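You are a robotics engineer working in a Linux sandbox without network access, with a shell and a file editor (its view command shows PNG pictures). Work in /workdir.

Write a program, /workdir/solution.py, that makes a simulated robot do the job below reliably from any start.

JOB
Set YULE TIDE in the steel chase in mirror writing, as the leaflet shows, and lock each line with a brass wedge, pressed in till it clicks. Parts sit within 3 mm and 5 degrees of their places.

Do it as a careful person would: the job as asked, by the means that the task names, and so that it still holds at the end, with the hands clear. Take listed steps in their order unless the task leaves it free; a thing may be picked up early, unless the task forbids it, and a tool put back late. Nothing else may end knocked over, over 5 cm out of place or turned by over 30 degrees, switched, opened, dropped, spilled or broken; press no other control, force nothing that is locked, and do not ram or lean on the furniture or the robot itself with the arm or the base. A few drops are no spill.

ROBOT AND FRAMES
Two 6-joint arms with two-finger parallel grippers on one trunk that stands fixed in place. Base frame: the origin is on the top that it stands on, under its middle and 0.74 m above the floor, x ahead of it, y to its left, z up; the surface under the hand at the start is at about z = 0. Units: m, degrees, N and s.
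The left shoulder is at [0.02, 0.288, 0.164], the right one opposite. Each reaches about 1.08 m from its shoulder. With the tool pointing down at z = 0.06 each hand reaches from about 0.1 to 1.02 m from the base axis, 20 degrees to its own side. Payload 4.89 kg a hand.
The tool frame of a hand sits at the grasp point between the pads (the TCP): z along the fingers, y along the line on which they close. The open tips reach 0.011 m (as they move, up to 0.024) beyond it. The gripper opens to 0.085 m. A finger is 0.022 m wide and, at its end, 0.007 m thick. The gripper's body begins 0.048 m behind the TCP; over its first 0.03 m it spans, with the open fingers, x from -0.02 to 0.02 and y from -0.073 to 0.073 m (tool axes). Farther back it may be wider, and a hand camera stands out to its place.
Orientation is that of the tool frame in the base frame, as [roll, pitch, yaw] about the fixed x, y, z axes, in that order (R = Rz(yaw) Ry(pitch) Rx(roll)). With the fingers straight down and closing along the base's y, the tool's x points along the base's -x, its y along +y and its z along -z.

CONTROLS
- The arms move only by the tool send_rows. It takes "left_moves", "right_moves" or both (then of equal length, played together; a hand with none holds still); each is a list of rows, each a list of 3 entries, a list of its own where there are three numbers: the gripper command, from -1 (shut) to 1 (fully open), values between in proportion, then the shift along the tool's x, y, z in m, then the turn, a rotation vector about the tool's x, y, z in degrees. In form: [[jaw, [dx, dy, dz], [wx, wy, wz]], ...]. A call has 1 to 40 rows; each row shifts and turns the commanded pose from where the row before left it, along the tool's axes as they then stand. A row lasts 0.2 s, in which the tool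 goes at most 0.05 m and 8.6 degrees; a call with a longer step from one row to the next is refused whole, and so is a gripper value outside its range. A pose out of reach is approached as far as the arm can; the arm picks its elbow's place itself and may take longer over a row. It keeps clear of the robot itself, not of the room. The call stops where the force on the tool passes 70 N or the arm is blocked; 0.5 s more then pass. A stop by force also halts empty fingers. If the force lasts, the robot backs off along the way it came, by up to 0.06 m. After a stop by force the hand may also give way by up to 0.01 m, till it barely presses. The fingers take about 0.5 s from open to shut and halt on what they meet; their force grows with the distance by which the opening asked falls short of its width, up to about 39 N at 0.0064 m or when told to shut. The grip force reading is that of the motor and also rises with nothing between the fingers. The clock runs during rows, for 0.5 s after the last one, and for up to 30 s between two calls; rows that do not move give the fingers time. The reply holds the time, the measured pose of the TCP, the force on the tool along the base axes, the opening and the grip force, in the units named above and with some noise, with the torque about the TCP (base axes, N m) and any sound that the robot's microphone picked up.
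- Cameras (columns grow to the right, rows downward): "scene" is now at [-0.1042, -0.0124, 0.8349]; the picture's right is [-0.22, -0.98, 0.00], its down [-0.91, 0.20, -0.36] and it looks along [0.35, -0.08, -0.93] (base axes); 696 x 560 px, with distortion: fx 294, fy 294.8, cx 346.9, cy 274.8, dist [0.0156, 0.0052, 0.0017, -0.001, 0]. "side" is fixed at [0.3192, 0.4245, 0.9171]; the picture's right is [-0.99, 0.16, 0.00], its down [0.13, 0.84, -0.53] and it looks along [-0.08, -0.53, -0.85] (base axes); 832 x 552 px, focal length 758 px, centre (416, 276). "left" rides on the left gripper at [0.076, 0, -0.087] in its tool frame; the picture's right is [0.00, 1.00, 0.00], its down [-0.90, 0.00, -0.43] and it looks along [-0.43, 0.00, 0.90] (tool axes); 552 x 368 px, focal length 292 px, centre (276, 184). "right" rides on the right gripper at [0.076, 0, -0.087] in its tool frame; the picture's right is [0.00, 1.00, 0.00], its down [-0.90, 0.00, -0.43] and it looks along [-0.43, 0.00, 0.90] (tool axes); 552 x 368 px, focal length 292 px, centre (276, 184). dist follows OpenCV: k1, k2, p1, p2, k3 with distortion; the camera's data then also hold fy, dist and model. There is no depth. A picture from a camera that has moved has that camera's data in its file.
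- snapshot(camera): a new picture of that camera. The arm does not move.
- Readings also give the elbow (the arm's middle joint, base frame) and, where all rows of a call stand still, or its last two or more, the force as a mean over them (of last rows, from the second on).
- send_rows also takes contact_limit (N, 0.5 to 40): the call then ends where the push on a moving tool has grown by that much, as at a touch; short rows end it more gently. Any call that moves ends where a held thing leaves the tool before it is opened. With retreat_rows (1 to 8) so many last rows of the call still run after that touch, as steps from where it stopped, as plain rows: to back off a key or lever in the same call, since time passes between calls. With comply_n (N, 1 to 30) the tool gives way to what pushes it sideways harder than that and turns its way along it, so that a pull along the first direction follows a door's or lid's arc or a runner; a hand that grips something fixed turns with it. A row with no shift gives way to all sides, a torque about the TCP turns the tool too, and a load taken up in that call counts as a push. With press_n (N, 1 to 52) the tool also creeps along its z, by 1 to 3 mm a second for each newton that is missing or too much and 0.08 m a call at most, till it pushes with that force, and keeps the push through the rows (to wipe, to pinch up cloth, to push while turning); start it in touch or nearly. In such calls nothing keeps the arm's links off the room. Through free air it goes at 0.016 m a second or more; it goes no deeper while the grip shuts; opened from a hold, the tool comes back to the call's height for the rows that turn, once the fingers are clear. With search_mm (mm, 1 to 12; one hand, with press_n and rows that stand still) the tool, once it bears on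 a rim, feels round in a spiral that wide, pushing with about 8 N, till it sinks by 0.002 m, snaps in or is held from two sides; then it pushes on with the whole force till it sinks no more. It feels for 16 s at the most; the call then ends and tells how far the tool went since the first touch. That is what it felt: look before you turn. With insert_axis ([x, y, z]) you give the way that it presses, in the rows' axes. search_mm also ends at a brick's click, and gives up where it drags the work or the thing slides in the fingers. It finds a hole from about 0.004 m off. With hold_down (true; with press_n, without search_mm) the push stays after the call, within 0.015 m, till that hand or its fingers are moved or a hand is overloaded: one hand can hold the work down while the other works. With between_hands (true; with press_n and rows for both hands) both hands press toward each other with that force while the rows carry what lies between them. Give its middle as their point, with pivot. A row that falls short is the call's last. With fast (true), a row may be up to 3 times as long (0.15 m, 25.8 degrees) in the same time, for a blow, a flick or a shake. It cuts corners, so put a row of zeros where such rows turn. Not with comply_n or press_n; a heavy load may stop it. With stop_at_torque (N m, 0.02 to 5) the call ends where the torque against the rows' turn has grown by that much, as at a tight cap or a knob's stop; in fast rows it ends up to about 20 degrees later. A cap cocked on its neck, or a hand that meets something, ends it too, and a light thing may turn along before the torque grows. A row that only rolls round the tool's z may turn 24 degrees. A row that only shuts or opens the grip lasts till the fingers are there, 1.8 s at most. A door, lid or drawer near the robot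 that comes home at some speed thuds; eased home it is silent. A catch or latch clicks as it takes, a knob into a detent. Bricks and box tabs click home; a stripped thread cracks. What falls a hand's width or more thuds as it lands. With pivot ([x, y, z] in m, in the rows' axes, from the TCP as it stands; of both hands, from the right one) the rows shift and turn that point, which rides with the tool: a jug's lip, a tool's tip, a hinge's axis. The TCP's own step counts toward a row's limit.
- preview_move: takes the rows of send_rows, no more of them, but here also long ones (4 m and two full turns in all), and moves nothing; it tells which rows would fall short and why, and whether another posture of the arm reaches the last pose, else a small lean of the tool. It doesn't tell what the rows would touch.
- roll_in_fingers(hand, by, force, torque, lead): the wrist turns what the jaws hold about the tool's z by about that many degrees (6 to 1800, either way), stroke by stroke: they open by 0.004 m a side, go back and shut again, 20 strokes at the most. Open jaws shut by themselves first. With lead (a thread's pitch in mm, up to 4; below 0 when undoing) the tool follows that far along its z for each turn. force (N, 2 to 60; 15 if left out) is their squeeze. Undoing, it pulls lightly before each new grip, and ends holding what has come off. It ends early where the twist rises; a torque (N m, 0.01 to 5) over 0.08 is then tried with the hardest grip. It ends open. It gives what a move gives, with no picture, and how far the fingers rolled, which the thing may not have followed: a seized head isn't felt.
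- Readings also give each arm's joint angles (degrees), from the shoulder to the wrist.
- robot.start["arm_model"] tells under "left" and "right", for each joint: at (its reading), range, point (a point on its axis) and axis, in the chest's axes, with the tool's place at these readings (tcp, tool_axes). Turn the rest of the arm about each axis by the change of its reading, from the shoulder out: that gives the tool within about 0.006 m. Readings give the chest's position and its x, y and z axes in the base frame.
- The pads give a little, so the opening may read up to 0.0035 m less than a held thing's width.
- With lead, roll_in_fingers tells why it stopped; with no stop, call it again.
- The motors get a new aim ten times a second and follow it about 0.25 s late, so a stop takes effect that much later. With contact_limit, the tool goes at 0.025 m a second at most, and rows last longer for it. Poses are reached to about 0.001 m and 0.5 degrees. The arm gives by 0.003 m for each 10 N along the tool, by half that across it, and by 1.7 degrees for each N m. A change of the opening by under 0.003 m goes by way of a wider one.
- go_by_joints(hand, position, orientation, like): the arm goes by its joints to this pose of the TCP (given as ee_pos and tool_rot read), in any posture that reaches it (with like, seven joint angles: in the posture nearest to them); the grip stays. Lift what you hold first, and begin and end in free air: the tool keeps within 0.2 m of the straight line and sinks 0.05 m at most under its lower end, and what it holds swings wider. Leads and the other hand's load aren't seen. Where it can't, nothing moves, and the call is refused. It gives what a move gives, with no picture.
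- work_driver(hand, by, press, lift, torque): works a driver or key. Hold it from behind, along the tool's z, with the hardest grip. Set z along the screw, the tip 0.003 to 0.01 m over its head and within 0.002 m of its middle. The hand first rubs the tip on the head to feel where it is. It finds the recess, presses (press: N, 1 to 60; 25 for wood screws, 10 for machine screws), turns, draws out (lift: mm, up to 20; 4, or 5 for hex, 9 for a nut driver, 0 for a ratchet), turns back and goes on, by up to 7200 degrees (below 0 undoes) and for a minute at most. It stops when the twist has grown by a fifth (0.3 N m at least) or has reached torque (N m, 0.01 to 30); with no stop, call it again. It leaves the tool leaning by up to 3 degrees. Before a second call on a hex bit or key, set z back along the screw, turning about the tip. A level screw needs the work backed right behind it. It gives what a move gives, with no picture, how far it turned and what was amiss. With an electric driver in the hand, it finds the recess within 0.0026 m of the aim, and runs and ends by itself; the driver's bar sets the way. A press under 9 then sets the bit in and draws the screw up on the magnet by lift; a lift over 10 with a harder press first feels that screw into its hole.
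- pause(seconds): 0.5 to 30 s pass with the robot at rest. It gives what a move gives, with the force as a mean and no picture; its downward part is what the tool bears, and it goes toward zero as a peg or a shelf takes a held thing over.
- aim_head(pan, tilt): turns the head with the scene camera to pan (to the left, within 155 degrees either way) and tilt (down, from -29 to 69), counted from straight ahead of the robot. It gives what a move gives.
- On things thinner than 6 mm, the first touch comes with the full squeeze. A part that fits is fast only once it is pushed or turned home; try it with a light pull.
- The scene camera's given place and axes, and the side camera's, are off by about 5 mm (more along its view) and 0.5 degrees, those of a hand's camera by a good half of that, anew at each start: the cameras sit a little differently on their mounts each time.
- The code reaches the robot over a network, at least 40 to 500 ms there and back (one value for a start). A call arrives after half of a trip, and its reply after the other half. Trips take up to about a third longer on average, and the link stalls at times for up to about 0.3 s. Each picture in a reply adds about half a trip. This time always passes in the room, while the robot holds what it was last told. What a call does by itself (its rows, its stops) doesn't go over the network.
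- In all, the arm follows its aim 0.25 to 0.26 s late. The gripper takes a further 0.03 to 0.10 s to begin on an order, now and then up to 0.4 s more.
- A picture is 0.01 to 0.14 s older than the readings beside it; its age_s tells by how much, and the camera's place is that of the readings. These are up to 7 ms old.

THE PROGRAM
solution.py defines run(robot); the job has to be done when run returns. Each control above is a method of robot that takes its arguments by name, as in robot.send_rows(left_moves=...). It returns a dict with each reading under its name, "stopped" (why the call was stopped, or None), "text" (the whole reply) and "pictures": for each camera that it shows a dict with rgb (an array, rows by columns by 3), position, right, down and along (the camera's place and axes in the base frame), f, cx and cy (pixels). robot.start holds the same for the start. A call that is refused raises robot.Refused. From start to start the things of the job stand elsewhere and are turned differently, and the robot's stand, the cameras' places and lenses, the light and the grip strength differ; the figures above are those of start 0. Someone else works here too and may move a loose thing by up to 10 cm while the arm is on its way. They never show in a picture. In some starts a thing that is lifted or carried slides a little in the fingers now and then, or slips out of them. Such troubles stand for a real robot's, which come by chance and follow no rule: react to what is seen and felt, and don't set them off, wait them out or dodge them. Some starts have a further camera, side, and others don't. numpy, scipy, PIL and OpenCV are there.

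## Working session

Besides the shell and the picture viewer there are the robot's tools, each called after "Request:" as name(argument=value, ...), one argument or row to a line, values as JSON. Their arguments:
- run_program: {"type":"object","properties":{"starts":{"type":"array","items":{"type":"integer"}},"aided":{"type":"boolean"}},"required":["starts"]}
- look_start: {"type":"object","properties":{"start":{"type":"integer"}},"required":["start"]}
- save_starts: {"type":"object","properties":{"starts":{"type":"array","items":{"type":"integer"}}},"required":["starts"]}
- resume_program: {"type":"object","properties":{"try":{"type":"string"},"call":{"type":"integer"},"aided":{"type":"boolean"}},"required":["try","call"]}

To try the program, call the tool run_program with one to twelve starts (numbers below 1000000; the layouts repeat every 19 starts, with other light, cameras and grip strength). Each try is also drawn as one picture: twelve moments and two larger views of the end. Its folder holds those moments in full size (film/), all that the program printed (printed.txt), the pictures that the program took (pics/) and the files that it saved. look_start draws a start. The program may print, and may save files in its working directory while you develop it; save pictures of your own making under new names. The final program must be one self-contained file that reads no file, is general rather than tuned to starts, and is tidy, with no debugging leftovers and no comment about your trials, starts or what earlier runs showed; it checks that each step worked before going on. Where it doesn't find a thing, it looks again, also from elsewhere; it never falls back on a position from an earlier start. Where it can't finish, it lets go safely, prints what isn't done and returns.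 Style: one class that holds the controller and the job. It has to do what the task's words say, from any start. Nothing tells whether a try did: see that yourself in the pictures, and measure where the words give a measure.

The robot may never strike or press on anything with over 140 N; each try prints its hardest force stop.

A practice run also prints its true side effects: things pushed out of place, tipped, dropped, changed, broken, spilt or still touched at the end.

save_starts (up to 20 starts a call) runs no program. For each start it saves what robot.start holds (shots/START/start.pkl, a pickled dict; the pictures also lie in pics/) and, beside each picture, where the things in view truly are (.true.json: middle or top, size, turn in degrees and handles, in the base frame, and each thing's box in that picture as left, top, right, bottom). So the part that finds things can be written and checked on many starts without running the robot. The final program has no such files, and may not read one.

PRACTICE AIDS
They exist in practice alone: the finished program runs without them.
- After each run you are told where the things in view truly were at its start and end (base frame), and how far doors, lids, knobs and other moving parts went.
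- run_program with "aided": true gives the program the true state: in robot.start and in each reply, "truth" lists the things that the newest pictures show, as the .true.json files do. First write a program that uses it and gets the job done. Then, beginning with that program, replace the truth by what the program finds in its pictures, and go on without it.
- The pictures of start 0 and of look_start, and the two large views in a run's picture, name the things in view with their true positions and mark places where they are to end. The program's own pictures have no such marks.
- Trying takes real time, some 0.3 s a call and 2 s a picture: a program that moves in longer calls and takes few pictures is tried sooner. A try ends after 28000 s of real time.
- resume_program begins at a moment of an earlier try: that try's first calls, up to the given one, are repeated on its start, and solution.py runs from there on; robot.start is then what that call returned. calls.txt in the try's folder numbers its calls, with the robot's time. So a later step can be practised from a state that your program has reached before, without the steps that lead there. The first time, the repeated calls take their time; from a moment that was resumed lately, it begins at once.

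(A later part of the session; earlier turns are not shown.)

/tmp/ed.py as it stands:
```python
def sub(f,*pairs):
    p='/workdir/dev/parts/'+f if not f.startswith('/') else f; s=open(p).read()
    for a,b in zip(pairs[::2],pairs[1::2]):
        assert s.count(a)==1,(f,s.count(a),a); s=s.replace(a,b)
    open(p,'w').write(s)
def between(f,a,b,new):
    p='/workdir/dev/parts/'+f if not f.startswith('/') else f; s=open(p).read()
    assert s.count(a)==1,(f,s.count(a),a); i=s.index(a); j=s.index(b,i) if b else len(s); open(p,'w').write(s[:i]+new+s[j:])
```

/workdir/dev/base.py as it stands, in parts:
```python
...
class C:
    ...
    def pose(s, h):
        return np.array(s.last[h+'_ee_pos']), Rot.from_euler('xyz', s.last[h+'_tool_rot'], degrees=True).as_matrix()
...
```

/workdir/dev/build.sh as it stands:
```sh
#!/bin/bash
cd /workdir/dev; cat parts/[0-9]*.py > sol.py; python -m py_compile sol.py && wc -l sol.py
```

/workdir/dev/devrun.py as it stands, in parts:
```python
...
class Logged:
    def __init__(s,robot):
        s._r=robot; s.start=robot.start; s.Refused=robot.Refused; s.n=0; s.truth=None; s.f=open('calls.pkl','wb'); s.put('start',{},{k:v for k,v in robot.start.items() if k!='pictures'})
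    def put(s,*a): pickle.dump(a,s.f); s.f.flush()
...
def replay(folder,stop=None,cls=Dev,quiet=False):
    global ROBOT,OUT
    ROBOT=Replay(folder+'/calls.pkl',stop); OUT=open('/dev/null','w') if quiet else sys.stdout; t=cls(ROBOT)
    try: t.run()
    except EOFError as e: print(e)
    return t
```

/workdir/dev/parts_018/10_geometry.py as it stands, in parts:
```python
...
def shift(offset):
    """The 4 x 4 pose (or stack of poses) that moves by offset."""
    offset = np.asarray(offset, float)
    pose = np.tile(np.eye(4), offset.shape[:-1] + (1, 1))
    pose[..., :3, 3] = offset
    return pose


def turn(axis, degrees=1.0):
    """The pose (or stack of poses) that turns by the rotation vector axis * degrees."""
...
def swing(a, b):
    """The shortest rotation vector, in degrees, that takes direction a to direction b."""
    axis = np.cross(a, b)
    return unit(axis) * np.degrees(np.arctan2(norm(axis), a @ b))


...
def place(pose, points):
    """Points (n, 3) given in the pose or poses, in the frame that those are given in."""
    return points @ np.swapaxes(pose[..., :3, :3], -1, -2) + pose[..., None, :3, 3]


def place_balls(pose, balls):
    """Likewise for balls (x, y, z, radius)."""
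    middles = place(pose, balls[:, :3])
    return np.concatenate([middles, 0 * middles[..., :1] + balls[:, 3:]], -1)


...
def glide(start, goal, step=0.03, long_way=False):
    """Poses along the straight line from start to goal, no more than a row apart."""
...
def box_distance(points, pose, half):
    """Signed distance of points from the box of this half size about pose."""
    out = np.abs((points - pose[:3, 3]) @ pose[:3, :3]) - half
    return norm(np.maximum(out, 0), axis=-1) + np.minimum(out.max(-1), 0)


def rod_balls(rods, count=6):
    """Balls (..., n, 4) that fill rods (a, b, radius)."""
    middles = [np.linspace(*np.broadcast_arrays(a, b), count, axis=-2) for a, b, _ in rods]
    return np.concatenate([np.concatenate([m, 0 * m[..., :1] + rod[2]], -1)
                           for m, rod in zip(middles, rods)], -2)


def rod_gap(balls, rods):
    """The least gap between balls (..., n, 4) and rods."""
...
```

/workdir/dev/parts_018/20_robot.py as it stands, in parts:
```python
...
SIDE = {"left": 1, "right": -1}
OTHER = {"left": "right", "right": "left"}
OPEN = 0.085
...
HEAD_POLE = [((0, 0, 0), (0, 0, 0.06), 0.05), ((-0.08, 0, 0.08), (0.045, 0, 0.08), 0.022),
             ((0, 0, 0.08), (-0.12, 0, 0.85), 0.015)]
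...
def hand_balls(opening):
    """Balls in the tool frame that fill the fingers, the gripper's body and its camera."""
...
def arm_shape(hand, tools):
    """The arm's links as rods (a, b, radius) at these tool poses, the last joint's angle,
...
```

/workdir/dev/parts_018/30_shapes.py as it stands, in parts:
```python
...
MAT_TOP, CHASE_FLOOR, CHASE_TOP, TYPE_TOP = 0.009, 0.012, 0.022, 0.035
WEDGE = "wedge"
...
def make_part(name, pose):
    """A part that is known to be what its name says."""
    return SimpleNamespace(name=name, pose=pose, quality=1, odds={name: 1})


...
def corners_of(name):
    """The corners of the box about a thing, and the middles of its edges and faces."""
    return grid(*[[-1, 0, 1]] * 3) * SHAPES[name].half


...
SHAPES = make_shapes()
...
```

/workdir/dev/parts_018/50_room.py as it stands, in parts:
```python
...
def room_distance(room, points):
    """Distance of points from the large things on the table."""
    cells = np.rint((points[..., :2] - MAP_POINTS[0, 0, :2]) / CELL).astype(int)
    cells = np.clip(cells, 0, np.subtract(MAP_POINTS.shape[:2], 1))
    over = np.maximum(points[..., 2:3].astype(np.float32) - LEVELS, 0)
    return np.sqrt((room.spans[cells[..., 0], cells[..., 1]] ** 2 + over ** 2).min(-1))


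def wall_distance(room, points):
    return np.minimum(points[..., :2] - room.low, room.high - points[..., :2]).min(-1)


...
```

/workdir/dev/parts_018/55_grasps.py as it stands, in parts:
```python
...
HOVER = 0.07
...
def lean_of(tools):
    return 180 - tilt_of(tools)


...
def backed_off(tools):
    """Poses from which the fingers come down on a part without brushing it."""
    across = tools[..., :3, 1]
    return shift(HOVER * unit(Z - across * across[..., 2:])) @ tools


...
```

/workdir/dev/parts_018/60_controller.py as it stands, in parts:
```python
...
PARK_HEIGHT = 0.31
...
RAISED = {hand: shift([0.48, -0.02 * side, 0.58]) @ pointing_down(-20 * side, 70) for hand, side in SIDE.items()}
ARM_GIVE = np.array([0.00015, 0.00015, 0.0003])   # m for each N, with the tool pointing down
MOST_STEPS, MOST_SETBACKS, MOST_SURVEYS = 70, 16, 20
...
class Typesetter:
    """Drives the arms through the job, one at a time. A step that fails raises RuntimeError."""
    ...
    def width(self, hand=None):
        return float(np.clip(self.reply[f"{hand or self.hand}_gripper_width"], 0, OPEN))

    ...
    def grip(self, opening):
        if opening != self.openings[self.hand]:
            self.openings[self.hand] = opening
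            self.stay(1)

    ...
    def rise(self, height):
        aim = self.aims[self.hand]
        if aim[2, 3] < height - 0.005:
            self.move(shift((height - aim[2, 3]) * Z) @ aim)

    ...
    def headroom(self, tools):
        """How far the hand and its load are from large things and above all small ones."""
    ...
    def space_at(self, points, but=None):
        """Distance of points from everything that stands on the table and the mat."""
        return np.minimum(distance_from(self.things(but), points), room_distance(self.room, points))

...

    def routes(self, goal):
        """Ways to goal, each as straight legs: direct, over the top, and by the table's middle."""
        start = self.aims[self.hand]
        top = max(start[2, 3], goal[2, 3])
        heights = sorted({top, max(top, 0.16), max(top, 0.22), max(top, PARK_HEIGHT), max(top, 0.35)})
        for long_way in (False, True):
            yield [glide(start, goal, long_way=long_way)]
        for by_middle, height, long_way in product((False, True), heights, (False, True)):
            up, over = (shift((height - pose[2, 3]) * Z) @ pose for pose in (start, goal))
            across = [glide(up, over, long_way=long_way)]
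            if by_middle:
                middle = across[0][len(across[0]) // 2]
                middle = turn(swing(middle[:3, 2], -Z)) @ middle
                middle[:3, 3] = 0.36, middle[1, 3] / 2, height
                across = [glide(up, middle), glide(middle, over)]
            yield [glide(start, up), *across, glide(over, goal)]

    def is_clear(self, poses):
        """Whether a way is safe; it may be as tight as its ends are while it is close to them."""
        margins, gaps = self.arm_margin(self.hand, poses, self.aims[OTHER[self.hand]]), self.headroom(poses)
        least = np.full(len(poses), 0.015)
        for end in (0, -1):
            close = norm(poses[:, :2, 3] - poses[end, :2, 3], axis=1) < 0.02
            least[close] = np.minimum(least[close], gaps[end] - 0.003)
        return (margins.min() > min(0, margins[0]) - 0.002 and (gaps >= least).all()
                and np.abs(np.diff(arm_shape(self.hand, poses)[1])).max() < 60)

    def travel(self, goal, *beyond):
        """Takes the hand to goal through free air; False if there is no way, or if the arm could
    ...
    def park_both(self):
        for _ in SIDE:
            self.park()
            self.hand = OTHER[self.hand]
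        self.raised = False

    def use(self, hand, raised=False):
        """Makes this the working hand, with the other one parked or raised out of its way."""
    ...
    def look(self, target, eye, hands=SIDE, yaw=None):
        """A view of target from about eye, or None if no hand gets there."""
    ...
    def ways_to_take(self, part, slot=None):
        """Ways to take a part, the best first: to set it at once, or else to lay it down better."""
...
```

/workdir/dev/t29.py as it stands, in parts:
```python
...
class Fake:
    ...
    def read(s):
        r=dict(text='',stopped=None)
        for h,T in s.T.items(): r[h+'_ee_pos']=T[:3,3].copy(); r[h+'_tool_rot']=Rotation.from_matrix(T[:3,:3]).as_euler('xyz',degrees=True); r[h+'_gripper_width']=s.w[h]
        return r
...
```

```bash
cd /workdir/dev; cat > t48.py <<'EOF'
import devrun
from devrun import *
t=devrun.replay(sys.argv[1],int(sys.argv[2]),quiet=True)
pickle.dump({k:v for k,v in t.__dict__.items() if k not in('robot','reply')}|{'reply':{k:v for k,v in t.reply.items() if k!='pictures'}},open('../tmp/state_%s_%s.pkl'%(sys.argv[1].split('/')[-1],sys.argv[2]),'wb'))
EOF
python t48.py ../runs/018_start37 584
cat > t49.py <<'EOF'
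from t29 import *
def load(p):
    d=pickle.load(open(p,'rb')); f=Fake(); t=Typesetter(f); t.__dict__.update(d); t.robot=f
    f.T={h:t.aims[h].copy() for h in SIDE}; f.w={h:t.width(h) for h in SIDE}; t.reply=f.read(); return f,t
def parts(s,hand,tools,other):
        rods, _, slack = arm_shape(hand, tools)
        base, shoulder, upper_arm, elbow, forearm, wrist, neck, _ = rods.values()
        gripper = hand_balls(OPEN)
        gripper = place_balls(tools, np.vstack([gripper[:-5:3], gripper[-5:]]))
        joints, links = rod_balls([wrist, neck], 3), rod_balls([upper_arm, elbow, forearm], 6)
        whole = np.concatenate([gripper, joints, links], -2)
        knuckle = joints[..., :3, :3]
        return dict(slack=slack, g_base=rod_gap(gripper, [base, shoulder, forearm]) - 0.025,
                       g_upper=rod_gap(gripper, [upper_arm]) - 0.038, j_upper=rod_gap(joints, [upper_arm]) - 0.052,
                       pole=rod_gap(whole, HEAD_POLE) - 0.005,
                       other=rod_gap(whole, arm_shape(OTHER[hand], other)[0].values()) - 0.03,
                       wall=(wall_distance(s.room, whole) - whole[..., 3]).min(-1),
                       jroom=(room_distance(s.room, joints) - joints[..., 3]).min(-1) - 0.015,
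                       knuckle=np.minimum(room_distance(s.room, knuckle), knuckle[..., 2] - 0.04).min(-1) - 0.085)
if __name__=='__main__':
    f,t=load(sys.argv[1]); print(t.hand,t.aims['left'],t.room.low,t.room.high)
    for dz in (0,0.03,0.06,0.1,0.2):
        T=shift(dz*Z)@t.aims['left']; print(dz,{k:round(float(v),3) for k,v in parts(t,'left',T,t.aims['right']).items()}, arm_shape('left',T)[0]['elbow'][1].round(2))
EOF
python t49.py ../tmp/state_018_start37_584.pkl
```

```text
end of log
right [[-0.9395 -0.0004  0.3424  0.2622]
 [-0.0004  1.      0.0001  0.0622]
 [-0.3424  0.     -0.9395  0.0999]
 [ 0.      0.      0.      1.    ]] [-1.   -0.74] [0.653 0.52 ]
0 {'slack': 0.127, 'g_base': 0.053, 'g_upper': 0.219, 'j_upper': 0.116, 'pole': 0.096, 'other': 0.196, 'wall': 0.03, 'jroom': 0.165, 'knuckle': 0.137} [0.05 0.43 0.59]
0.03 {'slack': 0.127, 'g_base': 0.053, 'g_upper': 0.22, 'j_upper': 0.128, 'pole': 0.116, 'other': 0.2, 'wall': 0.007, 'jroom': 0.187, 'knuckle': 0.159} [0.03 0.46 0.59]
0.06 {'slack': 0.127, 'g_base': 0.053, 'g_upper': 0.225, 'j_upper': 0.141, 'pole': 0.133, 'other': 0.206, 'wall': -0.013, 'jroom': 0.21, 'knuckle': 0.182} [0.02 0.47 0.58]
0.1 {'slack': 0.127, 'g_base': 0.053, 'g_upper': 0.234, 'j_upper': 0.159, 'pole': 0.139, 'other': 0.218, 'wall': -0.033, 'jroom': 0.243, 'knuckle': 0.215} [-0.    0.49  0.58]
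0.2 {'slack': 0.127, 'g_base': 0.053, 'g_upper': 0.266, 'j_upper': 0.204, 'pole': 0.153, 'other': 0.221, 'wall': -0.06, 'jroom': 0.308, 'knuckle': 0.28} [-0.02  0.52  0.57]
```

```bash
cd /workdir/dev; ls ../tmp/map*.pkl | wc -l; ls ../runs/018_*/room1.pkl; cat all.sh; cat t31.py; nproc
```

```text
12
../runs/018_start18/room1.pkl
../runs/018_start23/room1.pkl
../runs/018_start26/room1.pkl
../runs/018_start28/room1.pkl
../runs/018_start29/room1.pkl
../runs/018_start31/room1.pkl
../runs/018_start33/room1.pkl
../runs/018_start34/room1.pkl
../runs/018_start36/room1.pkl
../runs/018_start37/room1.pkl
../runs/018_start39/room1.pkl
../runs/018_start4/room1.pkl
#!/bin/bash
# usage: all.sh script.py starts...
f=$1; shift; A=(); B=(); i=0
for s in "$@"; do if ((i++%2)); then B+=($s); else A+=($s); fi; done
export OMP_NUM_THREADS=1 OPENBLAS_NUM_THREADS=1 OPENCV_FOR_THREADS_NUM=1
python $f "${A[@]}" > ../tmp/o1.txt 2>&1 & python $f "${B[@]}" > ../tmp/o2.txt 2>&1; wait; cat ../tmp/o1.txt ../tmp/o2.txt
# coverage: for which part poses is there a way to take it
from t29 import *
from rd import show_map
for s in map(int,sys.argv[1:]):
    f,t=setup(s); rng=np.random.default_rng(s); c=t.chase[:3,3]; res=[]; t0=time.time(); t.loose=[]
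    while len(res)<110:
        name=rng.choice(list('YULETID')+[WEDGE]*2); p=c+[rng.uniform(-0.22,0.25),rng.choice([-1,1])*rng.uniform(0.2,0.38),0]
        if min(np.hypot(p[0]-0.06,abs(p[1])-0.42)-0.14,p[0]-0.07)<0: continue
        e=box_distance(p,t.room.mat.pose,t.room.mat.half+Z); pose=shift(p+Z*(SHAPES[name].half[2]+(MAT_TOP if e<0.02 else 0)))@turn(Z,rng.uniform(0,360))
        if t.space_at(place(pose,corners_of(name))).min()<0.004: continue
        part=make_part(name,pose); t.loose=[part]; slot=[q for q in t.slots if q.name==name][0]
        w=next(t.ways_to_take(part,slot),None); res.append((part,w)); t.loose=[]
    im=show_map(t.room,[],s)
    for p,w in res:
        q=place(p.pose,grid([-1,1],[-1,1],[0])*SHAPES[p.name].half); q=np.int32(np.round((q[:,1::-1]-[MAP_Y[0],MAP_X[0]])/CELL*2+0.5)); q=np.int32([len(MAP_Y)*2-1-60,len(MAP_X)*2-1-40]-q)
        cv2.polylines(im,[cv2.convexHull(q)],True,(255,0,0) if w is None else (0,170,0) if w.cost<10 else (150,150,150),2 if w is None else 1)
    cv2.imwrite(f'../tmp/cov{s}.png',im[...,::-1]); print(s,'no way',sum(w is None for p,w in res),'of',len(res),'%.0f s'%(time.time()-t0)); pickle.dump([p for p,w in res if w is None],open(f'../tmp/noway{s}.pkl','wb'))
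2
```

```bash
cd /workdir/dev; cat > t50.py <<'EOF'
# how often is there no route between poses that are fine by themselves
from t29 import *
class T(Typesetter):
    log=[]
    def picture(s): return 1
    def park(s):
        super().park(); s.log.append(('park',abs(s.aims[s.hand][2,3]-PARK_HEIGHT)<0.01 and abs(s.aims[s.hand][0,3]-0.42)<0.01,s.hand,s.aims[s.hand],None))
for s in sys.argv[1:]:
    R,parts,chase=pickle.load(open(f'../runs/018_start{s}/room1.pkl','rb'))[:3]
    f=Fake(); t=T(f); t.log=[]; t.room=R; t.chase=chase; t.park_both(); rng=np.random.default_rng(int(s)); c=t.chase[:3,3]; t0=time.time(); n=0; fails=[]; nfirst=0
    while n<40:
        name=rng.choice(list('YULETID')+[WEDGE]*2); p=c+[rng.uniform(-0.2,0.2),rng.uniform(-0.33,0.33),0]
        if min(np.hypot(p[0]-0.06,abs(p[1])-0.42)-0.14,p[0]-0.08)<0: continue
        e=box_distance(p,t.room.mat.pose,t.room.mat.half+Z); pose=shift(p+Z*(SHAPES[name].half[2]+(MAT_TOP if e<0.02 else 0)))@turn(Z,rng.uniform(0,360))
        t.loose=[]
        if t.space_at(place(pose,corners_of(name))).min()<0.01: continue
        n+=1
        part=make_part(name,pose); t.loose=[part]; slot=[q for q in t.slots if q.name==name][0]; spot=pose[:3,3]
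        t.look(spot,spot+0.17*Z); length=pose[:3,1]; t.look(spot,min((spot+0.11*w+0.135*Z for w in(length,-length)),key=lambda e:norm(e-0.3*X)))
        for i,way in enumerate(islice(t.ways_to_take(part,slot),12)):
            t.use(way.hand,way.raised); t.grip(way.opening); a=t.aims[t.hand]
            ok=t.travel(backed_off(way.tool),way.tool)
            if i==0: t.log.append(('take',ok,t.hand,a,backed_off(way.tool)))
            if ok: break
        else: t.log.append(('none',False,t.hand,t.aims[t.hand],pose)); continue
        if way.slot:
            t.held=SimpleNamespace(name=name,pose=inv(way.tool)@way.pose,width=way.width); t.grip(way.width); a=t.aims[t.hand]
            g=t.chase@shift([-0.008,0,HOVER])@slot.pose@inv(t.held.pose); t.log.append(('set',t.travel(g),t.hand,a,g)); t.held=None
            t.rise(0.11); t.look(c,c+0.08*SIDE[t.hand]*Y+0.18*Z)
    from collections import Counter
    print(s,dict(Counter((k,bool(ok)) for k,ok,*_ in t.log)),'%.0f s'%(time.time()-t0))
    for k,ok,h,a,b in t.log:
        if not ok: print('   ',k,h,a[:3,3].round(2),'lean %.0f'%lean_of(a),'roll %.0f'%arm_shape(h,a)[1],'' if b is None else (b[:3,3].round(2),'lean %.0f'%lean_of(b),'roll %.0f'%arm_shape(h,b)[1]))
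EOF
./all.sh t50.py 37 26 23 28 29 31 33 34
```

```text
37 {('park', True): 103, ('take', True): 33, ('set', True): 31, ('park', False): 18, ('take', False): 7} 57 s
    park left [0.22 0.1  0.1 ] lean 20 roll 130 
    take right [ 0.42 -0.45  0.31] lean 0 roll -27 (array([0.21, 0.11, 0.11]), 'lean 0', 'roll 72')
    park left [0.22 0.1  0.1 ] lean 20 roll 130 
    park left [0.22 0.1  0.1 ] lean 20 roll 130 
    park left [0.22 0.1  0.1 ] lean 20 roll 130 
    park left [0.22 0.1  0.1 ] lean 20 roll 130 
    park left [0.22 0.1  0.1 ] lean 20 roll 130 
    park left [0.22 0.1  0.1 ] lean 20 roll 130 
    park left [0.22 0.1  0.1 ] lean 20 roll 130 
    park left [0.22 0.1  0.1 ] lean 20 roll 130 
    take left [0.42 0.33 0.31] lean 0 roll -7 (array([ 0.11, -0.19,  0.1 ]), 'lean 0', 'roll -33')
    take left [0.42 0.33 0.31] lean 0 roll -7 (array([ 0.16, -0.26,  0.11]), 'lean 0', 'roll 50')
    take left [0.42 0.33 0.31] lean 0 roll -7 (array([ 0.18, -0.24,  0.11]), 'lean 0', 'roll -50')
    take left [0.42 0.33 0.31] lean 0 roll -7 (array([ 0.14, -0.2 ,  0.1 ]), 'lean 0', 'roll 57')
    take left [0.42 0.33 0.31] lean 0 roll -7 (array([ 0.19, -0.22,  0.11]), 'lean 0', 'roll 83')
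    park left [0.26 0.08 0.1 ] lean 20 roll 82 
    take right [ 0.42 -0.45  0.31] lean 0 roll -27 (array([0.24, 0.11, 0.11]), 'lean 0', 'roll -81')
    park left [0.26 0.08 0.1 ] lean 20 roll 82 
    park left [0.26 0.08 0.1 ] lean 20 roll 82 
    park left [0.26 0.08 0.1 ] lean 20 roll 82 
    park left [0.26 0.08 0.1 ] lean 20 roll 82 
    park left [0.26 0.08 0.1 ] lean 20 roll 82 
    park left [0.26 0.08 0.1 ] lean 20 roll 82 
    park left [0.26 0.08 0.1 ] lean 20 roll 82 
    park left [0.26 0.08 0.1 ] lean 20 roll 82 
23 {('park', True): 104, ('take', True): 40, ('set', True): 37} 23 s
29 {('park', True): 103, ('take', True): 38, ('set', True): 36, ('take', False): 2} 29 s
    take right [ 0.42 -0.33  0.31] lean 0 roll -7 (array([0.19, 0.23, 0.1 ]), 'lean 0', 'roll 95')
    take right [ 0.42 -0.33  0.31] lean 0 roll -7 (array([0.14, 0.19, 0.1 ]), 'lean 0', 'roll 13')
33 {('park', True): 92, ('take', True): 38, ('set', True): 38, ('park', False): 29, ('take', False): 2} 37 s
    park right [ 0.25 -0.11  0.1 ] lean 20 roll 111 
    take left [0.42 0.45 0.31] lean 0 roll -27 (array([ 0.23, -0.13,  0.11]), 'lean 0', 'roll -107')
    park right [ 0.25 -0.11  0.1 ] lean 20 roll 111 
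    park right [ 0.25 -0.11  0.1 ] lean 20 roll 111 
    park right [ 0.25 -0.11  0.1 ] lean 20 roll 111 
    park right [ 0.25 -0.11  0.1 ] lean 20 roll 111 
    park right [ 0.25 -0.11  0.1 ] lean 20 roll 111 
    park right [ 0.25 -0.11  0.1 ] lean 20 roll 111 
    park right [ 0.25 -0.11  0.1 ] lean 20 roll 111 
    park right [ 0.25 -0.11  0.1 ] lean 20 roll 111 
    park right [ 0.23 -0.13  0.11] lean 30 roll 134 
    park right [ 0.24 -0.17  0.08] lean 25 roll -44 
    park right [ 0.24 -0.11  0.08] lean 25 roll -80 
    park right [ 0.24 -0.11  0.08] lean 25 roll -80 
    take left [0.42 0.45 0.31] lean 0 roll -27 (array([ 0.23, -0.2 ,  0.11]), 'lean 0', 'roll 48')
    park right [ 0.24 -0.11  0.08] lean 25 roll -80 
    park right [ 0.24 -0.11  0.08] lean 25 roll -80 
    park right [ 0.24 -0.11  0.08] lean 25 roll -80 
    park right [ 0.24 -0.11  0.08] lean 25 roll -80 
    park right [ 0.24 -0.11  0.08] lean 25 roll -80 
    park right [ 0.24 -0.11  0.08] lean 25 roll -80 
    park right [ 0.24 -0.11  0.08] lean 25 roll -80 
    park right [ 0.24 -0.11  0.08] lean 25 roll -80 
    park right [ 0.24 -0.11  0.08] lean 25 roll -80 
    park right [ 0.24 -0.11  0.08] lean 25 roll -80 
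    park right [ 0.24 -0.11  0.08] lean 25 roll -80 
    park right [ 0.24 -0.11  0.08] lean 25 roll -80 
    park right [ 0.24 -0.11  0.08] lean 25 roll -80 
    park right [ 0.24 -0.11  0.08] lean 25 roll -80 
    park right [ 0.15 -0.01  0.08] lean 10 roll 113 
    park right [0.18 0.03 0.08] lean 10 roll 129 
26 {('park', True): 71, ('take', True): 38, ('set', True): 34, ('park', False): 1, ('take', False): 2} 34 s
    park left [0.15 0.07 0.09] lean 20 roll -150 
    take right [ 0.42 -0.33  0.31] lean 0 roll -7 (array([0.14, 0.08, 0.1 ]), 'lean 0', 'roll 2')
    take left [0.42 0.33 0.31] lean 0 roll -7 (array([ 0.13, -0.21,  0.1 ]), 'lean 0', 'roll -55')
28 {('park', True): 86, ('take', True): 40, ('set', True): 39} 17 s
31 {('park', True): 99, ('take', True): 40, ('set', True): 38} 19 s
34 {('park', True): 81, ('take', True): 38, ('set', True): 34, ('take', False): 2} 34 s
    take left [0.42 0.33 0.31] lean 0 roll -7 (array([ 0.13, -0.26,  0.1 ]), 'lean 0', 'roll 34')
    take left [0.42 0.33 0.31] lean 0 roll -7 (array([ 0.22, -0.16,  0.11]), 'lean 0', 'roll 30')
```

```bash
cd /workdir/dev; cat ed.py; python - <<'EOF'
from ed import *
sub('parts/60_controller.py','''        heights = sorted({top, max(top, 0.16), max(top, 0.22), max(top, PARK_HEIGHT), max(top, 0.35)})
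''','''        heights = sorted({top, 0.12, 0.16, 0.22, PARK_HEIGHT, 0.35}, key=lambda z: (z < top, abs(z - top)))
''')
EOF
./build.sh; sed -i "s/t.log.append(('take',ok,t.hand,a,backed_off(way.tool)))/t.log.append(('take'+'^'*way.raised+'!'*(t.raised!=way.raised),ok,t.hand,a,backed_off(way.tool)))/" t50.py; ./all.sh t50.py 37 26 23 28 29 31 33 34
```

```text
def sub(f,*pairs):
    p='/workdir/dev/parts/'+f if not f.startswith('/') else f; s=open(p).read()
    for a,b in zip(pairs[::2],pairs[1::2]):
        assert s.count(a)==1,(f,s.count(a),a); s=s.replace(a,b)
    open(p,'w').write(s)
def between(f,a,b,new):
    p='/workdir/dev/parts/'+f if not f.startswith('/') else f; s=open(p).read()
    assert s.count(a)==1,(f,s.count(a),a); i=s.index(a); j=s.index(b,i) if b else len(s); open(p,'w').write(s[:i]+new+s[j:])
1471 sol.py
37 {('park', True): 103, ('take', True): 26, ('set', True): 31, ('park', False): 18, ('take', False): 2, ('take^', False): 5, ('take^', True): 7} 57 s
    park left [0.22 0.1  0.1 ] lean 20 roll 130 
    take right [ 0.42 -0.45  0.31] lean 0 roll -27 (array([0.21, 0.11, 0.11]), 'lean 0', 'roll 72')
    park left [0.22 0.1  0.1 ] lean 20 roll 130 
    park left [0.22 0.1  0.1 ] lean 20 roll 130 
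    park left [0.22 0.1  0.1 ] lean 20 roll 130 
    park left [0.22 0.1  0.1 ] lean 20 roll 130 
    park left [0.22 0.1  0.1 ] lean 20 roll 130 
    park left [0.22 0.1  0.1 ] lean 20 roll 130 
    park left [0.22 0.1  0.1 ] lean 20 roll 130 
    park left [0.22 0.1  0.1 ] lean 20 roll 130 
    take^ left [0.42 0.33 0.31] lean 0 roll -7 (array([ 0.11, -0.19,  0.1 ]), 'lean 0', 'roll -33')
    take^ left [0.42 0.33 0.31] lean 0 roll -7 (array([ 0.16, -0.26,  0.11]), 'lean 0', 'roll 50')
    take^ left [0.42 0.33 0.31] lean 0 roll -7 (array([ 0.18, -0.24,  0.11]), 'lean 0', 'roll -50')
    take^ left [0.42 0.33 0.31] lean 0 roll -7 (array([ 0.14, -0.2 ,  0.1 ]), 'lean 0', 'roll 57')
    take^ left [0.42 0.33 0.31] lean 0 roll -7 (array([ 0.19, -0.22,  0.11]), 'lean 0', 'roll 83')
    park left [0.26 0.08 0.1 ] lean 20 roll 82 
    take right [ 0.42 -0.45  0.31] lean 0 roll -27 (array([0.24, 0.11, 0.11]), 'lean 0', 'roll -81')
    park left [0.26 0.08 0.1 ] lean 20 roll 82 
    park left [0.26 0.08 0.1 ] lean 20 roll 82 
    park left [0.26 0.08 0.1 ] lean 20 roll 82 
    park left [0.26 0.08 0.1 ] lean 20 roll 82 
    park left [0.26 0.08 0.1 ] lean 20 roll 82 
    park left [0.26 0.08 0.1 ] lean 20 roll 82 
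    park left [0.26 0.08 0.1 ] lean 20 roll 82 
    park left [0.26 0.08 0.1 ] lean 20 roll 82 
23 {('park', True): 104, ('take', True): 29, ('set', True): 37, ('take^', True): 11} 22 s
29 {('park', True): 103, ('take', True): 30, ('take^', True): 8, ('set', True): 36, ('take^', False): 2} 30 s
    take^ right [ 0.42 -0.33  0.31] lean 0 roll -7 (array([0.19, 0.23, 0.1 ]), 'lean 0', 'roll 95')
    take^ right [ 0.42 -0.33  0.31] lean 0 roll -7 (array([0.14, 0.19, 0.1 ]), 'lean 0', 'roll 13')
33 {('park', True): 92, ('take', True): 34, ('set', True): 38, ('take^', True): 4, ('park', False): 29, ('take', False): 1, ('take^!', False): 1} 38 s
    park right [ 0.25 -0.11  0.1 ] lean 20 roll 111 
    take left [0.42 0.45 0.31] lean 0 roll -27 (array([ 0.23, -0.13,  0.11]), 'lean 0', 'roll -107')
    park right [ 0.25 -0.11  0.1 ] lean 20 roll 111 
    park right [ 0.25 -0.11  0.1 ] lean 20 roll 111 
    park right [ 0.25 -0.11  0.1 ] lean 20 roll 111 
    park right [ 0.25 -0.11  0.1 ] lean 20 roll 111 
    park right [ 0.25 -0.11  0.1 ] lean 20 roll 111 
    park right [ 0.25 -0.11  0.1 ] lean 20 roll 111 
    park right [ 0.25 -0.11  0.1 ] lean 20 roll 111 
    park right [ 0.25 -0.11  0.1 ] lean 20 roll 111 
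    park right [ 0.23 -0.13  0.11] lean 30 roll 134 
    park right [ 0.24 -0.17  0.08] lean 25 roll -44 
    park right [ 0.24 -0.11  0.08] lean 25 roll -80 
    park right [ 0.24 -0.11  0.08] lean 25 roll -80 
    take^! left [0.42 0.45 0.31] lean 0 roll -27 (array([ 0.23, -0.2 ,  0.11]), 'lean 0', 'roll 48')
    park right [ 0.24 -0.11  0.08] lean 25 roll -80 
    park right [ 0.24 -0.11  0.08] lean 25 roll -80 
    park right [ 0.24 -0.11  0.08] lean 25 roll -80 
    park right [ 0.24 -0.11  0.08] lean 25 roll -80 
    park right [ 0.24 -0.11  0.08] lean 25 roll -80 
    park right [ 0.24 -0.11  0.08] lean 25 roll -80 
    park right [ 0.24 -0.11  0.08] lean 25 roll -80 
    park right [ 0.24 -0.11  0.08] lean 25 roll -80 
    park right [ 0.24 -0.11  0.08] lean 25 roll -80 
    park right [ 0.24 -0.11  0.08] lean 25 roll -80 
    park right [ 0.24 -0.11  0.08] lean 25 roll -80 
    park right [ 0.24 -0.11  0.08] lean 25 roll -80 
    park right [ 0.24 -0.11  0.08] lean 25 roll -80 
    park right [ 0.24 -0.11  0.08] lean 25 roll -80 
    park right [ 0.15 -0.01  0.08] lean 10 roll 113 
    park right [0.18 0.03 0.08] lean 10 roll 129 
26 {('park', True): 71, ('take^', True): 2, ('set', True): 34, ('take', True): 36, ('park', False): 1, ('take', False): 1, ('take^', False): 1} 34 s
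    park left [0.15 0.07 0.09] lean 20 roll -150 
    take right [ 0.42 -0.33  0.31] lean 0 roll -7 (array([0.14, 0.08, 0.1 ]), 'lean 0', 'roll 2')
    take^ left [0.42 0.33 0.31] lean 0 roll -7 (array([ 0.13, -0.21,  0.1 ]), 'lean 0', 'roll -55')
28 {('park', True): 86, ('take', True): 32, ('set', True): 39, ('take^', True): 8} 17 s
31 {('park', True): 99, ('take', True): 30, ('set', True): 38, ('take^', True): 10} 19 s
34 {('park', True): 81, ('take', True): 34, ('set', True): 34, ('take^', True): 4, ('take^', False): 2} 35 s
    take^ left [0.42 0.33 0.31] lean 0 roll -7 (array([ 0.13, -0.26,  0.1 ]), 'lean 0', 'roll 34')
    take^ left [0.42 0.33 0.31] lean 0 roll -7 (array([ 0.22, -0.16,  0.11]), 'lean 0', 'roll 30')Traceback (most recent call last):
  File "<stdin>", line 2, in <module>
  File "/workdir/dev/ed.py", line 2, in sub
    p='/workdir/dev/parts/'+f if not f.startswith('/') else f; s=open(p).read()
                                                                 ~~~~^^^
FileNotFoundError: [Errno 2] No such file or directory: '/workdir/dev/parts/parts/60_controller.py'
```

```bash
cd /workdir/dev; python - <<'EOF'
from ed import *
sub('60_controller.py','''        heights = sorted({top, max(top, 0.16), max(top, 0.22), max(top, PARK_HEIGHT), max(top, 0.35)})
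''','''        heights = sorted({top, 0.12, 0.16, 0.22, PARK_HEIGHT, 0.35}, key=lambda z: (z < top, abs(z - top)))
''')
s=open('t50.py').read()
s=s.replace("    for k,ok,h,a,b in t.log:\n        if not ok: print(","    bad=[e for i,e in enumerate(t.log) if not e[1] and not any(o[0]==e[0] and not o[1] and np.allclose(o[3],e[3]) and e[4] is None for o in t.log[:i])]; pickle.dump(bad,open(f'../tmp/bad{s}.pkl','wb'))\n    for k,ok,h,a,b in bad:\n        if not ok: print(")
open('t50.py','w').write(s)
EOF
./build.sh;  ./all.sh t50.py 37 26 23 28 29 31 33 34
```

```text
1471 sol.py
37 {('park', True): 100, ('take', True): 27, ('set', True): 32, ('take^', False): 5, ('take^', True): 7, ('park', False): 9, ('take', False): 1} 62 s
    take^ left [0.42 0.33 0.31] lean 0 roll -7 (array([ 0.11, -0.19,  0.1 ]), 'lean 0', 'roll -33')
    take^ left [0.42 0.33 0.31] lean 0 roll -7 (array([ 0.16, -0.26,  0.11]), 'lean 0', 'roll 50')
    take^ left [0.42 0.33 0.31] lean 0 roll -7 (array([ 0.18, -0.24,  0.11]), 'lean 0', 'roll -50')
    take^ left [0.42 0.33 0.31] lean 0 roll -7 (array([ 0.14, -0.2 ,  0.1 ]), 'lean 0', 'roll 57')
    take^ left [0.42 0.33 0.31] lean 0 roll -7 (array([ 0.19, -0.22,  0.11]), 'lean 0', 'roll 83')
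    park left [0.26 0.08 0.1 ] lean 20 roll 82 
    take right [ 0.42 -0.45  0.31] lean 0 roll -27 (array([0.24, 0.11, 0.11]), 'lean 0', 'roll -81')
23 {('park', True): 104, ('take', True): 29, ('set', True): 37, ('take^', True): 11} 25 s
29 {('park', True): 103, ('take', True): 30, ('take^', True): 8, ('set', True): 36, ('take^', False): 2} 35 s
    take^ right [ 0.42 -0.33  0.31] lean 0 roll -7 (array([0.19, 0.23, 0.1 ]), 'lean 0', 'roll 95')
    take^ right [ 0.42 -0.33  0.31] lean 0 roll -7 (array([0.14, 0.19, 0.1 ]), 'lean 0', 'roll 13')
33 {('park', True): 68, ('take', True): 38, ('set', True): 40, ('take^', True): 2} 22 s
26 {('park', True): 74, ('take^', True): 2, ('set', True): 35, ('take', True): 37, ('take^', False): 1} 35 s
    take^ left [0.42 0.33 0.31] lean 0 roll -7 (array([ 0.13, -0.21,  0.1 ]), 'lean 0', 'roll -55')
28 {('park', True): 86, ('take', True): 32, ('set', True): 39, ('take^', True): 8} 19 s
31 {('park', True): 99, ('take', True): 30, ('set', True): 38, ('take^', True): 10} 20 s
34 {('park', True): 81, ('take', True): 34, ('set', True): 34, ('take^', True): 4, ('take^', False): 2} 39 s
    take^ left [0.42 0.33 0.31] lean 0 roll -7 (array([ 0.13, -0.26,  0.1 ]), 'lean 0', 'roll 34')
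    take^ left [0.42 0.33 0.31] lean 0 roll -7 (array([ 0.22, -0.16,  0.11]), 'lean 0', 'roll 30')
```

```bash
cd /workdir/dev; cat > t51.py <<'EOF'
from t49 import *
for s in sys.argv[1:]:
    R,_,chase=pickle.load(open(f'../runs/018_start{s}/room1.pkl','rb'))[:3]
    f=Fake(); t=Typesetter(f); t.room=R; t.chase=chase; t.park_both()
    for k,ok,h,a,b in pickle.load(open(f'../tmp/bad{s}.pkl','rb')):
        if k=='take': continue
        o=RAISED[OTHER[h]] if '^' in k else t.parks[OTHER[h]]; b=t.parks[h] if b is None else b
        t.hand=h; t.aims={h:a,OTHER[h]:o}; best=[]
        for legs in t.routes(b):
            P=np.concatenate([[a],*legs]); d=parts(t,h,P,o); kk=min(d,key=lambda q:d[q].min()); g=t.headroom(P)
            if np.abs(np.diff(arm_shape(h,P)[1])).max()<60 and g.min()>0.01: best.append((round(float(d[kk].min()),3),kk,P[d[kk].argmin(),:3,3].round(2),len(legs)))
        print(s,k,h,b[:3,3].round(2),'ends',[(lambda d:(min(d,key=d.get),round(float(min(d.values())),3)))(parts(t,h,q,o)) for q in(a,b)]); print('     ',*sorted(best,key=lambda e:-e[0])[:3],sep='\n     ')
EOF
python t51.py 37 29 26 34
```

```text
37 take^ left [ 0.11 -0.19  0.1 ] ends [('wall', 0.013), ('g_base', 0.06)]
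     
     (-0.005, 'other', array([ 0.23, -0.09,  0.22]), 4)
     (-0.02, 'wall', array([0.29, 0.11, 0.22]), 3)
     (-0.021, 'wall', array([0.3 , 0.12, 0.23]), 1)
37 take^ left [ 0.16 -0.26  0.11] ends [('wall', 0.013), ('other', 0.03)]
     
     (-0.007, 'wall', array([0.33, 0.13, 0.24]), 1)
     (-0.014, 'other', array([ 0.16, -0.26,  0.22]), 3)
     (-0.014, 'other', array([ 0.16, -0.26,  0.22]), 4)
37 take^ left [ 0.18 -0.24  0.11] ends [('wall', 0.013), ('g_base', 0.06)]
     
     (-0.005, 'wall', array([0.33, 0.12, 0.24]), 1)
     (-0.008, 'other', array([ 0.18, -0.24,  0.22]), 3)
     (-0.008, 'other', array([ 0.18, -0.24,  0.22]), 4)
37 take^ left [ 0.14 -0.2   0.1 ] ends [('wall', 0.013), ('other', 0.044)]
     
     (-0.006, 'other', array([ 0.24, -0.1 ,  0.22]), 4)
     (-0.006, 'other', array([ 0.25, -0.09,  0.22]), 4)
     (-0.013, 'wall', array([0.3 , 0.1 , 0.22]), 3)
37 take^ left [ 0.19 -0.22  0.11] ends [('wall', 0.013), ('other', 0.045)]
     
     (-0.004, 'wall', array([0.33, 0.12, 0.24]), 1)
     (-0.006, 'other', array([ 0.25, -0.08,  0.22]), 3)
     (-0.006, 'other', array([ 0.21, -0.2 ,  0.22]), 4)
37 park left [0.42 0.33 0.31] ends [('wall', 0.035), ('wall', 0.013)]
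     
     (-0.024, 'wall', array([0.32, 0.18, 0.18]), 1)
     (-0.028, 'wall', array([0.26, 0.08, 0.22]), 4)
     (-0.042, 'wall', array([0.29, 0.13, 0.22]), 3)
29 take^ right [0.19 0.23 0.1 ] ends [('wall', 0.013), ('other', 0.03)]
     
     (-0.003, 'wall', array([ 0.34, -0.13,  0.24]), 1)
     (-0.006, 'other', array([0.25, 0.1 , 0.22]), 3)
     (-0.006, 'other', array([0.27, 0.12, 0.22]), 4)
29 take^ right [0.14 0.19 0.1 ] ends [('wall', 0.013), ('other', 0.047)]
     
     (-0.006, 'other', array([0.24, 0.1 , 0.22]), 4)
     (-0.015, 'wall', array([ 0.31, -0.12,  0.22]), 3)
     (-0.016, 'wall', array([ 0.3 , -0.12,  0.23]), 1)
26 take^ left [ 0.13 -0.21  0.1 ] ends [('wall', 0.013), ('g_base', 0.06)]
     
     (-0.015, 'wall', array([0.31, 0.13, 0.24]), 1)
     (-0.094, 'other', array([ 0.13, -0.21,  0.31]), 3)
     (-0.094, 'other', array([ 0.13, -0.21,  0.31]), 3)
34 take^ left [ 0.13 -0.26  0.1 ] ends [('wall', 0.013), ('other', 0.002)]
     
     (-0.012, 'wall', array([0.32, 0.13, 0.24]), 1)
     (-0.096, 'other', array([ 0.14, -0.23,  0.31]), 3)
     (-0.096, 'other', array([ 0.14, -0.23,  0.31]), 3)
34 take^ left [ 0.22 -0.16  0.11] ends [('wall', 0.013), ('g_base', 0.06)]
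     
     (-0.002, 'wall', array([0.35, 0.15, 0.24]), 1)
     (-0.093, 'other', array([ 0.25, -0.12,  0.31]), 4)
     (-0.093, 'other', array([ 0.25, -0.12,  0.31]), 4)
```

```bash
cd /workdir/dev; python - <<'EOF'
from ed import *
between('60_controller.py','    def routes(self, goal):','    def is_clear','''    def routes(self, goal):
        """Ways to goal, each as straight legs: direct, over the top, and by a spot near the middle."""
        start = self.aims[self.hand]
        top = max(start[2, 3], goal[2, 3])
        heights = sorted({top, 0.12, 0.16, 0.22, PARK_HEIGHT, 0.35}, key=lambda z: (z < top, abs(z - top)))
        for long_way in (False, True):
            yield [glide(start, goal, long_way=long_way)]
        for spot, height, long_way in product([None, *WAY_SPOTS], heights, (False, True)):
            up, over = (shift(max(height - pose[2, 3], 0) * Z) @ pose for pose in (start, goal))
            across = [glide(up, over, long_way=long_way)]
            if spot:
                middle = across[0][len(across[0]) // 2]
                middle = turn(swing(middle[:3, 2], -Z)) @ middle
                middle[:3, 3] = spot[0], spot[1] * SIDE[self.hand], height
                across = [glide(up, middle), glide(middle, over)]
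            yield [glide(start, up), *across, glide(over, goal)]

''')
sub('60_controller.py','ARM_GIVE =','''WAY_SPOTS = [(0.36, 0.08), (0.36, -0.05), (0.42, 0.18), (0.27, 0)]   # y toward the hand's own side
ARM_GIVE =''')
EOF
./build.sh; python t51.py 37 29 26 34
```

```text
1472 sol.py
37 take^ left [ 0.11 -0.19  0.1 ] ends [('wall', 0.013), ('g_base', 0.06)]
     
     (0.013, 'wall', array([0.42, 0.33, 0.31]), 4)
     (0.013, 'wall', array([0.42, 0.33, 0.31]), 4)
     (0.013, 'wall', array([0.42, 0.33, 0.31]), 4)
37 take^ left [ 0.16 -0.26  0.11] ends [('wall', 0.013), ('other', 0.03)]
     
     (0.013, 'wall', array([0.42, 0.33, 0.31]), 4)
     (0.013, 'wall', array([0.42, 0.33, 0.31]), 4)
     (0.013, 'wall', array([0.42, 0.33, 0.31]), 4)
37 take^ left [ 0.18 -0.24  0.11] ends [('wall', 0.013), ('g_base', 0.06)]
     
     (0.013, 'wall', array([0.42, 0.33, 0.31]), 4)
     (0.013, 'wall', array([0.42, 0.33, 0.31]), 4)
     (0.013, 'wall', array([0.42, 0.33, 0.31]), 4)
37 take^ left [ 0.14 -0.2   0.1 ] ends [('wall', 0.013), ('other', 0.044)]
     
     (0.013, 'wall', array([0.42, 0.33, 0.31]), 4)
     (0.013, 'wall', array([0.42, 0.33, 0.31]), 4)
     (0.013, 'wall', array([0.42, 0.33, 0.31]), 4)
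37 take^ left [ 0.19 -0.22  0.11] ends [('wall', 0.013), ('other', 0.045)]
     
     (0.013, 'wall', array([0.42, 0.33, 0.31]), 4)
     (0.013, 'wall', array([0.42, 0.33, 0.31]), 4)
     (0.013, 'wall', array([0.42, 0.33, 0.31]), 4)
37 park left [0.42 0.33 0.31] ends [('wall', 0.035), ('wall', 0.013)]
     
     (0.013, 'wall', array([0.42, 0.33, 0.31]), 4)
     (0.013, 'wall', array([0.42, 0.33, 0.31]), 4)
     (0.013, 'wall', array([0.42, 0.33, 0.31]), 4)
29 take^ right [0.19 0.23 0.1 ] ends [('wall', 0.013), ('other', 0.03)]
     
     (0.013, 'wall', array([ 0.42, -0.33,  0.31]), 4)
     (0.013, 'wall', array([ 0.42, -0.33,  0.31]), 4)
     (0.013, 'wall', array([ 0.42, -0.33,  0.31]), 4)
29 take^ right [0.14 0.19 0.1 ] ends [('wall', 0.013), ('other', 0.047)]
     
     (0.013, 'wall', array([ 0.42, -0.33,  0.31]), 4)
     (0.013, 'wall', array([ 0.42, -0.33,  0.31]), 4)
     (0.013, 'wall', array([ 0.42, -0.33,  0.31]), 4)
26 take^ left [ 0.13 -0.21  0.1 ] ends [('wall', 0.013), ('g_base', 0.06)]
     
     (0.013, 'wall', array([0.42, 0.33, 0.31]), 4)
     (0.013, 'wall', array([0.42, 0.33, 0.31]), 4)
     (0.013, 'wall', array([0.42, 0.33, 0.31]), 4)
34 take^ left [ 0.13 -0.26  0.1 ] ends [('wall', 0.013), ('other', 0.002)]
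     
     (0.002, 'other', array([ 0.13, -0.26,  0.1 ]), 4)
     (0.002, 'other', array([ 0.13, -0.26,  0.1 ]), 4)
     (0.002, 'other', array([ 0.13, -0.26,  0.1 ]), 4)
34 take^ left [ 0.22 -0.16  0.11] ends [('wall', 0.013), ('g_base', 0.06)]
     
     (0.013, 'wall', array([0.42, 0.33, 0.31]), 4)
     (0.013, 'wall', array([0.42, 0.33, 0.31]), 4)
     (0.013, 'wall', array([0.42, 0.33, 0.31]), 4)
```

```bash
cd /workdir/dev; sed -i 's/while n<40/while n<120/' t50.py; ./all.sh t50.py 37 26 23 18 29 31 33 34 36 39 4 28
```

```text
Still running in the background as job /tmp/bash_jobs.1000/46136aefc4a2 (pid 7736).
```

```bash
cat /tmp/bash_jobs.1000/46136aefc4a2/stdout /tmp/bash_jobs.1000/46136aefc4a2/stderr
```

```text
37 {('park', True): 238, ('take', True): 89, ('set', True): 116, ('take^', True): 30, ('park', False): 1, ('take', False): 1} 67 s
    park left [0.17 0.02 0.09] lean 20 roll -59 
    take right [ 0.42 -0.45  0.31] lean 0 roll -27 (array([0.11, 0.05, 0.1 ]), 'lean 0', 'roll -61')
23 {('park', True): 282, ('take', True): 92, ('set', True): 112, ('take^', True): 26, ('park', False): 24, ('take^!', False): 2} 149 s
    park right [ 0.14 -0.12  0.1 ] lean 20 roll 97 
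    take^! left [0.42 0.45 0.31] lean 0 roll -27 (array([ 0.11, -0.16,  0.11]), 'lean 0', 'roll -73')
    park right [ 0.15 -0.11  0.1 ] lean 20 roll 96 
    take^! left [0.42 0.45 0.31] lean 0 roll -27 (array([ 0.12, -0.15,  0.11]), 'lean 0', 'roll 102')
29 {('park', True): 291, ('take', True): 90, ('take^', True): 30, ('set', True): 111} 78 s
33 {('park', True): 218, ('take', True): 105, ('set', True): 115, ('take^', True): 13, ('park', False): 9, ('take^!', False): 1, ('take', False): 1} 106 s
    park left [0.15 0.13 0.09] lean 20 roll 77 
    take^! right [ 0.42 -0.33  0.31] lean 0 roll -7 (array([0.13, 0.18, 0.1 ]), 'lean 0', 'roll -65')
    park right [ 0.21 -0.04  0.09] lean 20 roll -66 
    take left [0.42 0.45 0.31] lean 0 roll -27 (array([ 0.16, -0.06,  0.1 ]), 'lean 0', 'roll 101')
36 {('park', True): 266, ('take', True): 94, ('set', True): 115, ('take^', True): 26} 71 s
4 {('park', True): 293, ('take', True): 87, ('set', True): 108, ('take^', True): 33} 111 s
26 {('park', True): 232, ('take^', True): 14, ('set', True): 107, ('take', True): 106} 94 s
18 {('park', True): 176, ('take', True): 103, ('set', True): 115, ('take^', True): 17} 61 s
31 {('park', True): 275, ('take', True): 92, ('set', True): 113, ('take^', True): 28} 62 s
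34 {('park', True): 223, ('take', True): 104, ('set', True): 109, ('take^', True): 16} 81 s
39 {('park', True): 307, ('take', True): 84, ('set', True): 112, ('take^', True): 36} 70 s
28 {('park', True): 250, ('take', True): 97, ('set', True): 114, ('take^', True): 23} 61 s
```

```bash
cd /workdir/dev; sed -i "s/if k=='take': continue/if k!='park': continue/" t51.py; python t51.py 37 23 33
```

```text
37 park left [0.42 0.33 0.31] ends [('wall', 0.01), ('wall', 0.013)]
     
     (-0.012, 'wall', array([0.17, 0.02, 0.12]), 4)
     (-0.012, 'wall', array([0.17, 0.02, 0.12]), 4)
     (-0.012, 'wall', array([0.17, 0.02, 0.12]), 4)
23 park right [ 0.42 -0.39  0.31] ends [('wall', 0.003), ('wall', 0.015)]
     
     (-0.014, 'wall', array([ 0.14, -0.12,  0.12]), 4)
     (-0.014, 'wall', array([ 0.14, -0.12,  0.12]), 4)
     (-0.014, 'wall', array([ 0.14, -0.12,  0.12]), 4)
23 park right [ 0.42 -0.39  0.31] ends [('wall', 0.016), ('wall', 0.015)]
     
     (-0.003, 'wall', array([ 0.15, -0.11,  0.12]), 4)
     (-0.003, 'wall', array([ 0.15, -0.11,  0.12]), 4)
     (-0.003, 'wall', array([ 0.15, -0.11,  0.12]), 4)
33 park left [0.42 0.45 0.31] ends [('wall', 0.024), ('wall', 0.018)]
     
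     (-0.004, 'wall', array([0.15, 0.13, 0.12]), 4)
     (-0.004, 'wall', array([0.15, 0.13, 0.12]), 4)
     (-0.004, 'wall', array([0.15, 0.13, 0.12]), 4)
33 park right [ 0.42 -0.33  0.31] ends [('wall', 0.005), ('wall', 0.013)]
     
     (-0.014, 'wall', array([ 0.21, -0.04,  0.12]), 4)
     (-0.014, 'wall', array([ 0.21, -0.04,  0.12]), 4)
     (-0.014, 'wall', array([ 0.21, -0.04,  0.12]), 4)
```

```bash
cd /workdir/dev; python - <<'EOF'
from ed import *
sub('60_controller.py','''        top = max(start[2, 3], goal[2, 3])
        heights = sorted({top, 0.12, 0.16, 0.22, PARK_HEIGHT, 0.35}, key=lambda z: (z < top, abs(z - top)))
''','''        bottom, top = sorted((start[2, 3], goal[2, 3]))
        heights = sorted({bottom, top, 0.16, 0.22, PARK_HEIGHT, 0.35}, key=lambda z: (z < top, abs(z - top)))
''')
EOF
./build.sh; python t51.py 37 23 33; timeout 570 ./all.sh t50.py 37 23 33 29
```

```text
1472 sol.py
37 park left [0.42 0.33 0.31] ends [('wall', 0.01), ('wall', 0.013)]
     
     (0.01, 'wall', array([0.17, 0.02, 0.09]), 4)
     (0.01, 'wall', array([0.17, 0.02, 0.09]), 4)
     (0.001, 'wall', array([0.34, 0.15, 0.19]), 4)
23 park right [ 0.42 -0.39  0.31] ends [('wall', 0.003), ('wall', 0.015)]
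     
     (0.003, 'wall', array([ 0.14, -0.12,  0.1 ]), 4)
     (0.003, 'wall', array([ 0.14, -0.12,  0.1 ]), 4)
     (0.003, 'wall', array([ 0.14, -0.12,  0.1 ]), 4)
23 park right [ 0.42 -0.39  0.31] ends [('wall', 0.016), ('wall', 0.015)]
     
     (0.015, 'wall', array([ 0.42, -0.39,  0.31]), 4)
     (0.015, 'wall', array([ 0.42, -0.39,  0.31]), 4)
     (0.015, 'wall', array([ 0.42, -0.39,  0.31]), 4)
33 park left [0.42 0.45 0.31] ends [('wall', 0.024), ('wall', 0.018)]
     
     (0.018, 'wall', array([0.42, 0.45, 0.31]), 4)
     (0.018, 'wall', array([0.42, 0.45, 0.31]), 4)
     (0.018, 'wall', array([0.42, 0.45, 0.31]), 4)
33 park right [ 0.42 -0.33  0.31] ends [('wall', 0.005), ('wall', 0.013)]
     
     (0.005, 'wall', array([ 0.21, -0.04,  0.09]), 4)
     (0.005, 'wall', array([ 0.21, -0.04,  0.09]), 4)
     (0.005, 'wall', array([ 0.21, -0.04,  0.09]), 4)
37 {('park', True): 237, ('take', True): 90, ('set', True): 117, ('take^', True): 30} 72 s
33 {('park', True): 223, ('take', True): 106, ('set', True): 117, ('take^', True): 14} 74 s
23 {('park', True): 284, ('take', True): 92, ('set', True): 114, ('take^', True): 28} 76 s
29 {('park', True): 291, ('take', True): 90, ('take^', True): 30, ('set', True): 111} 94 s
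```

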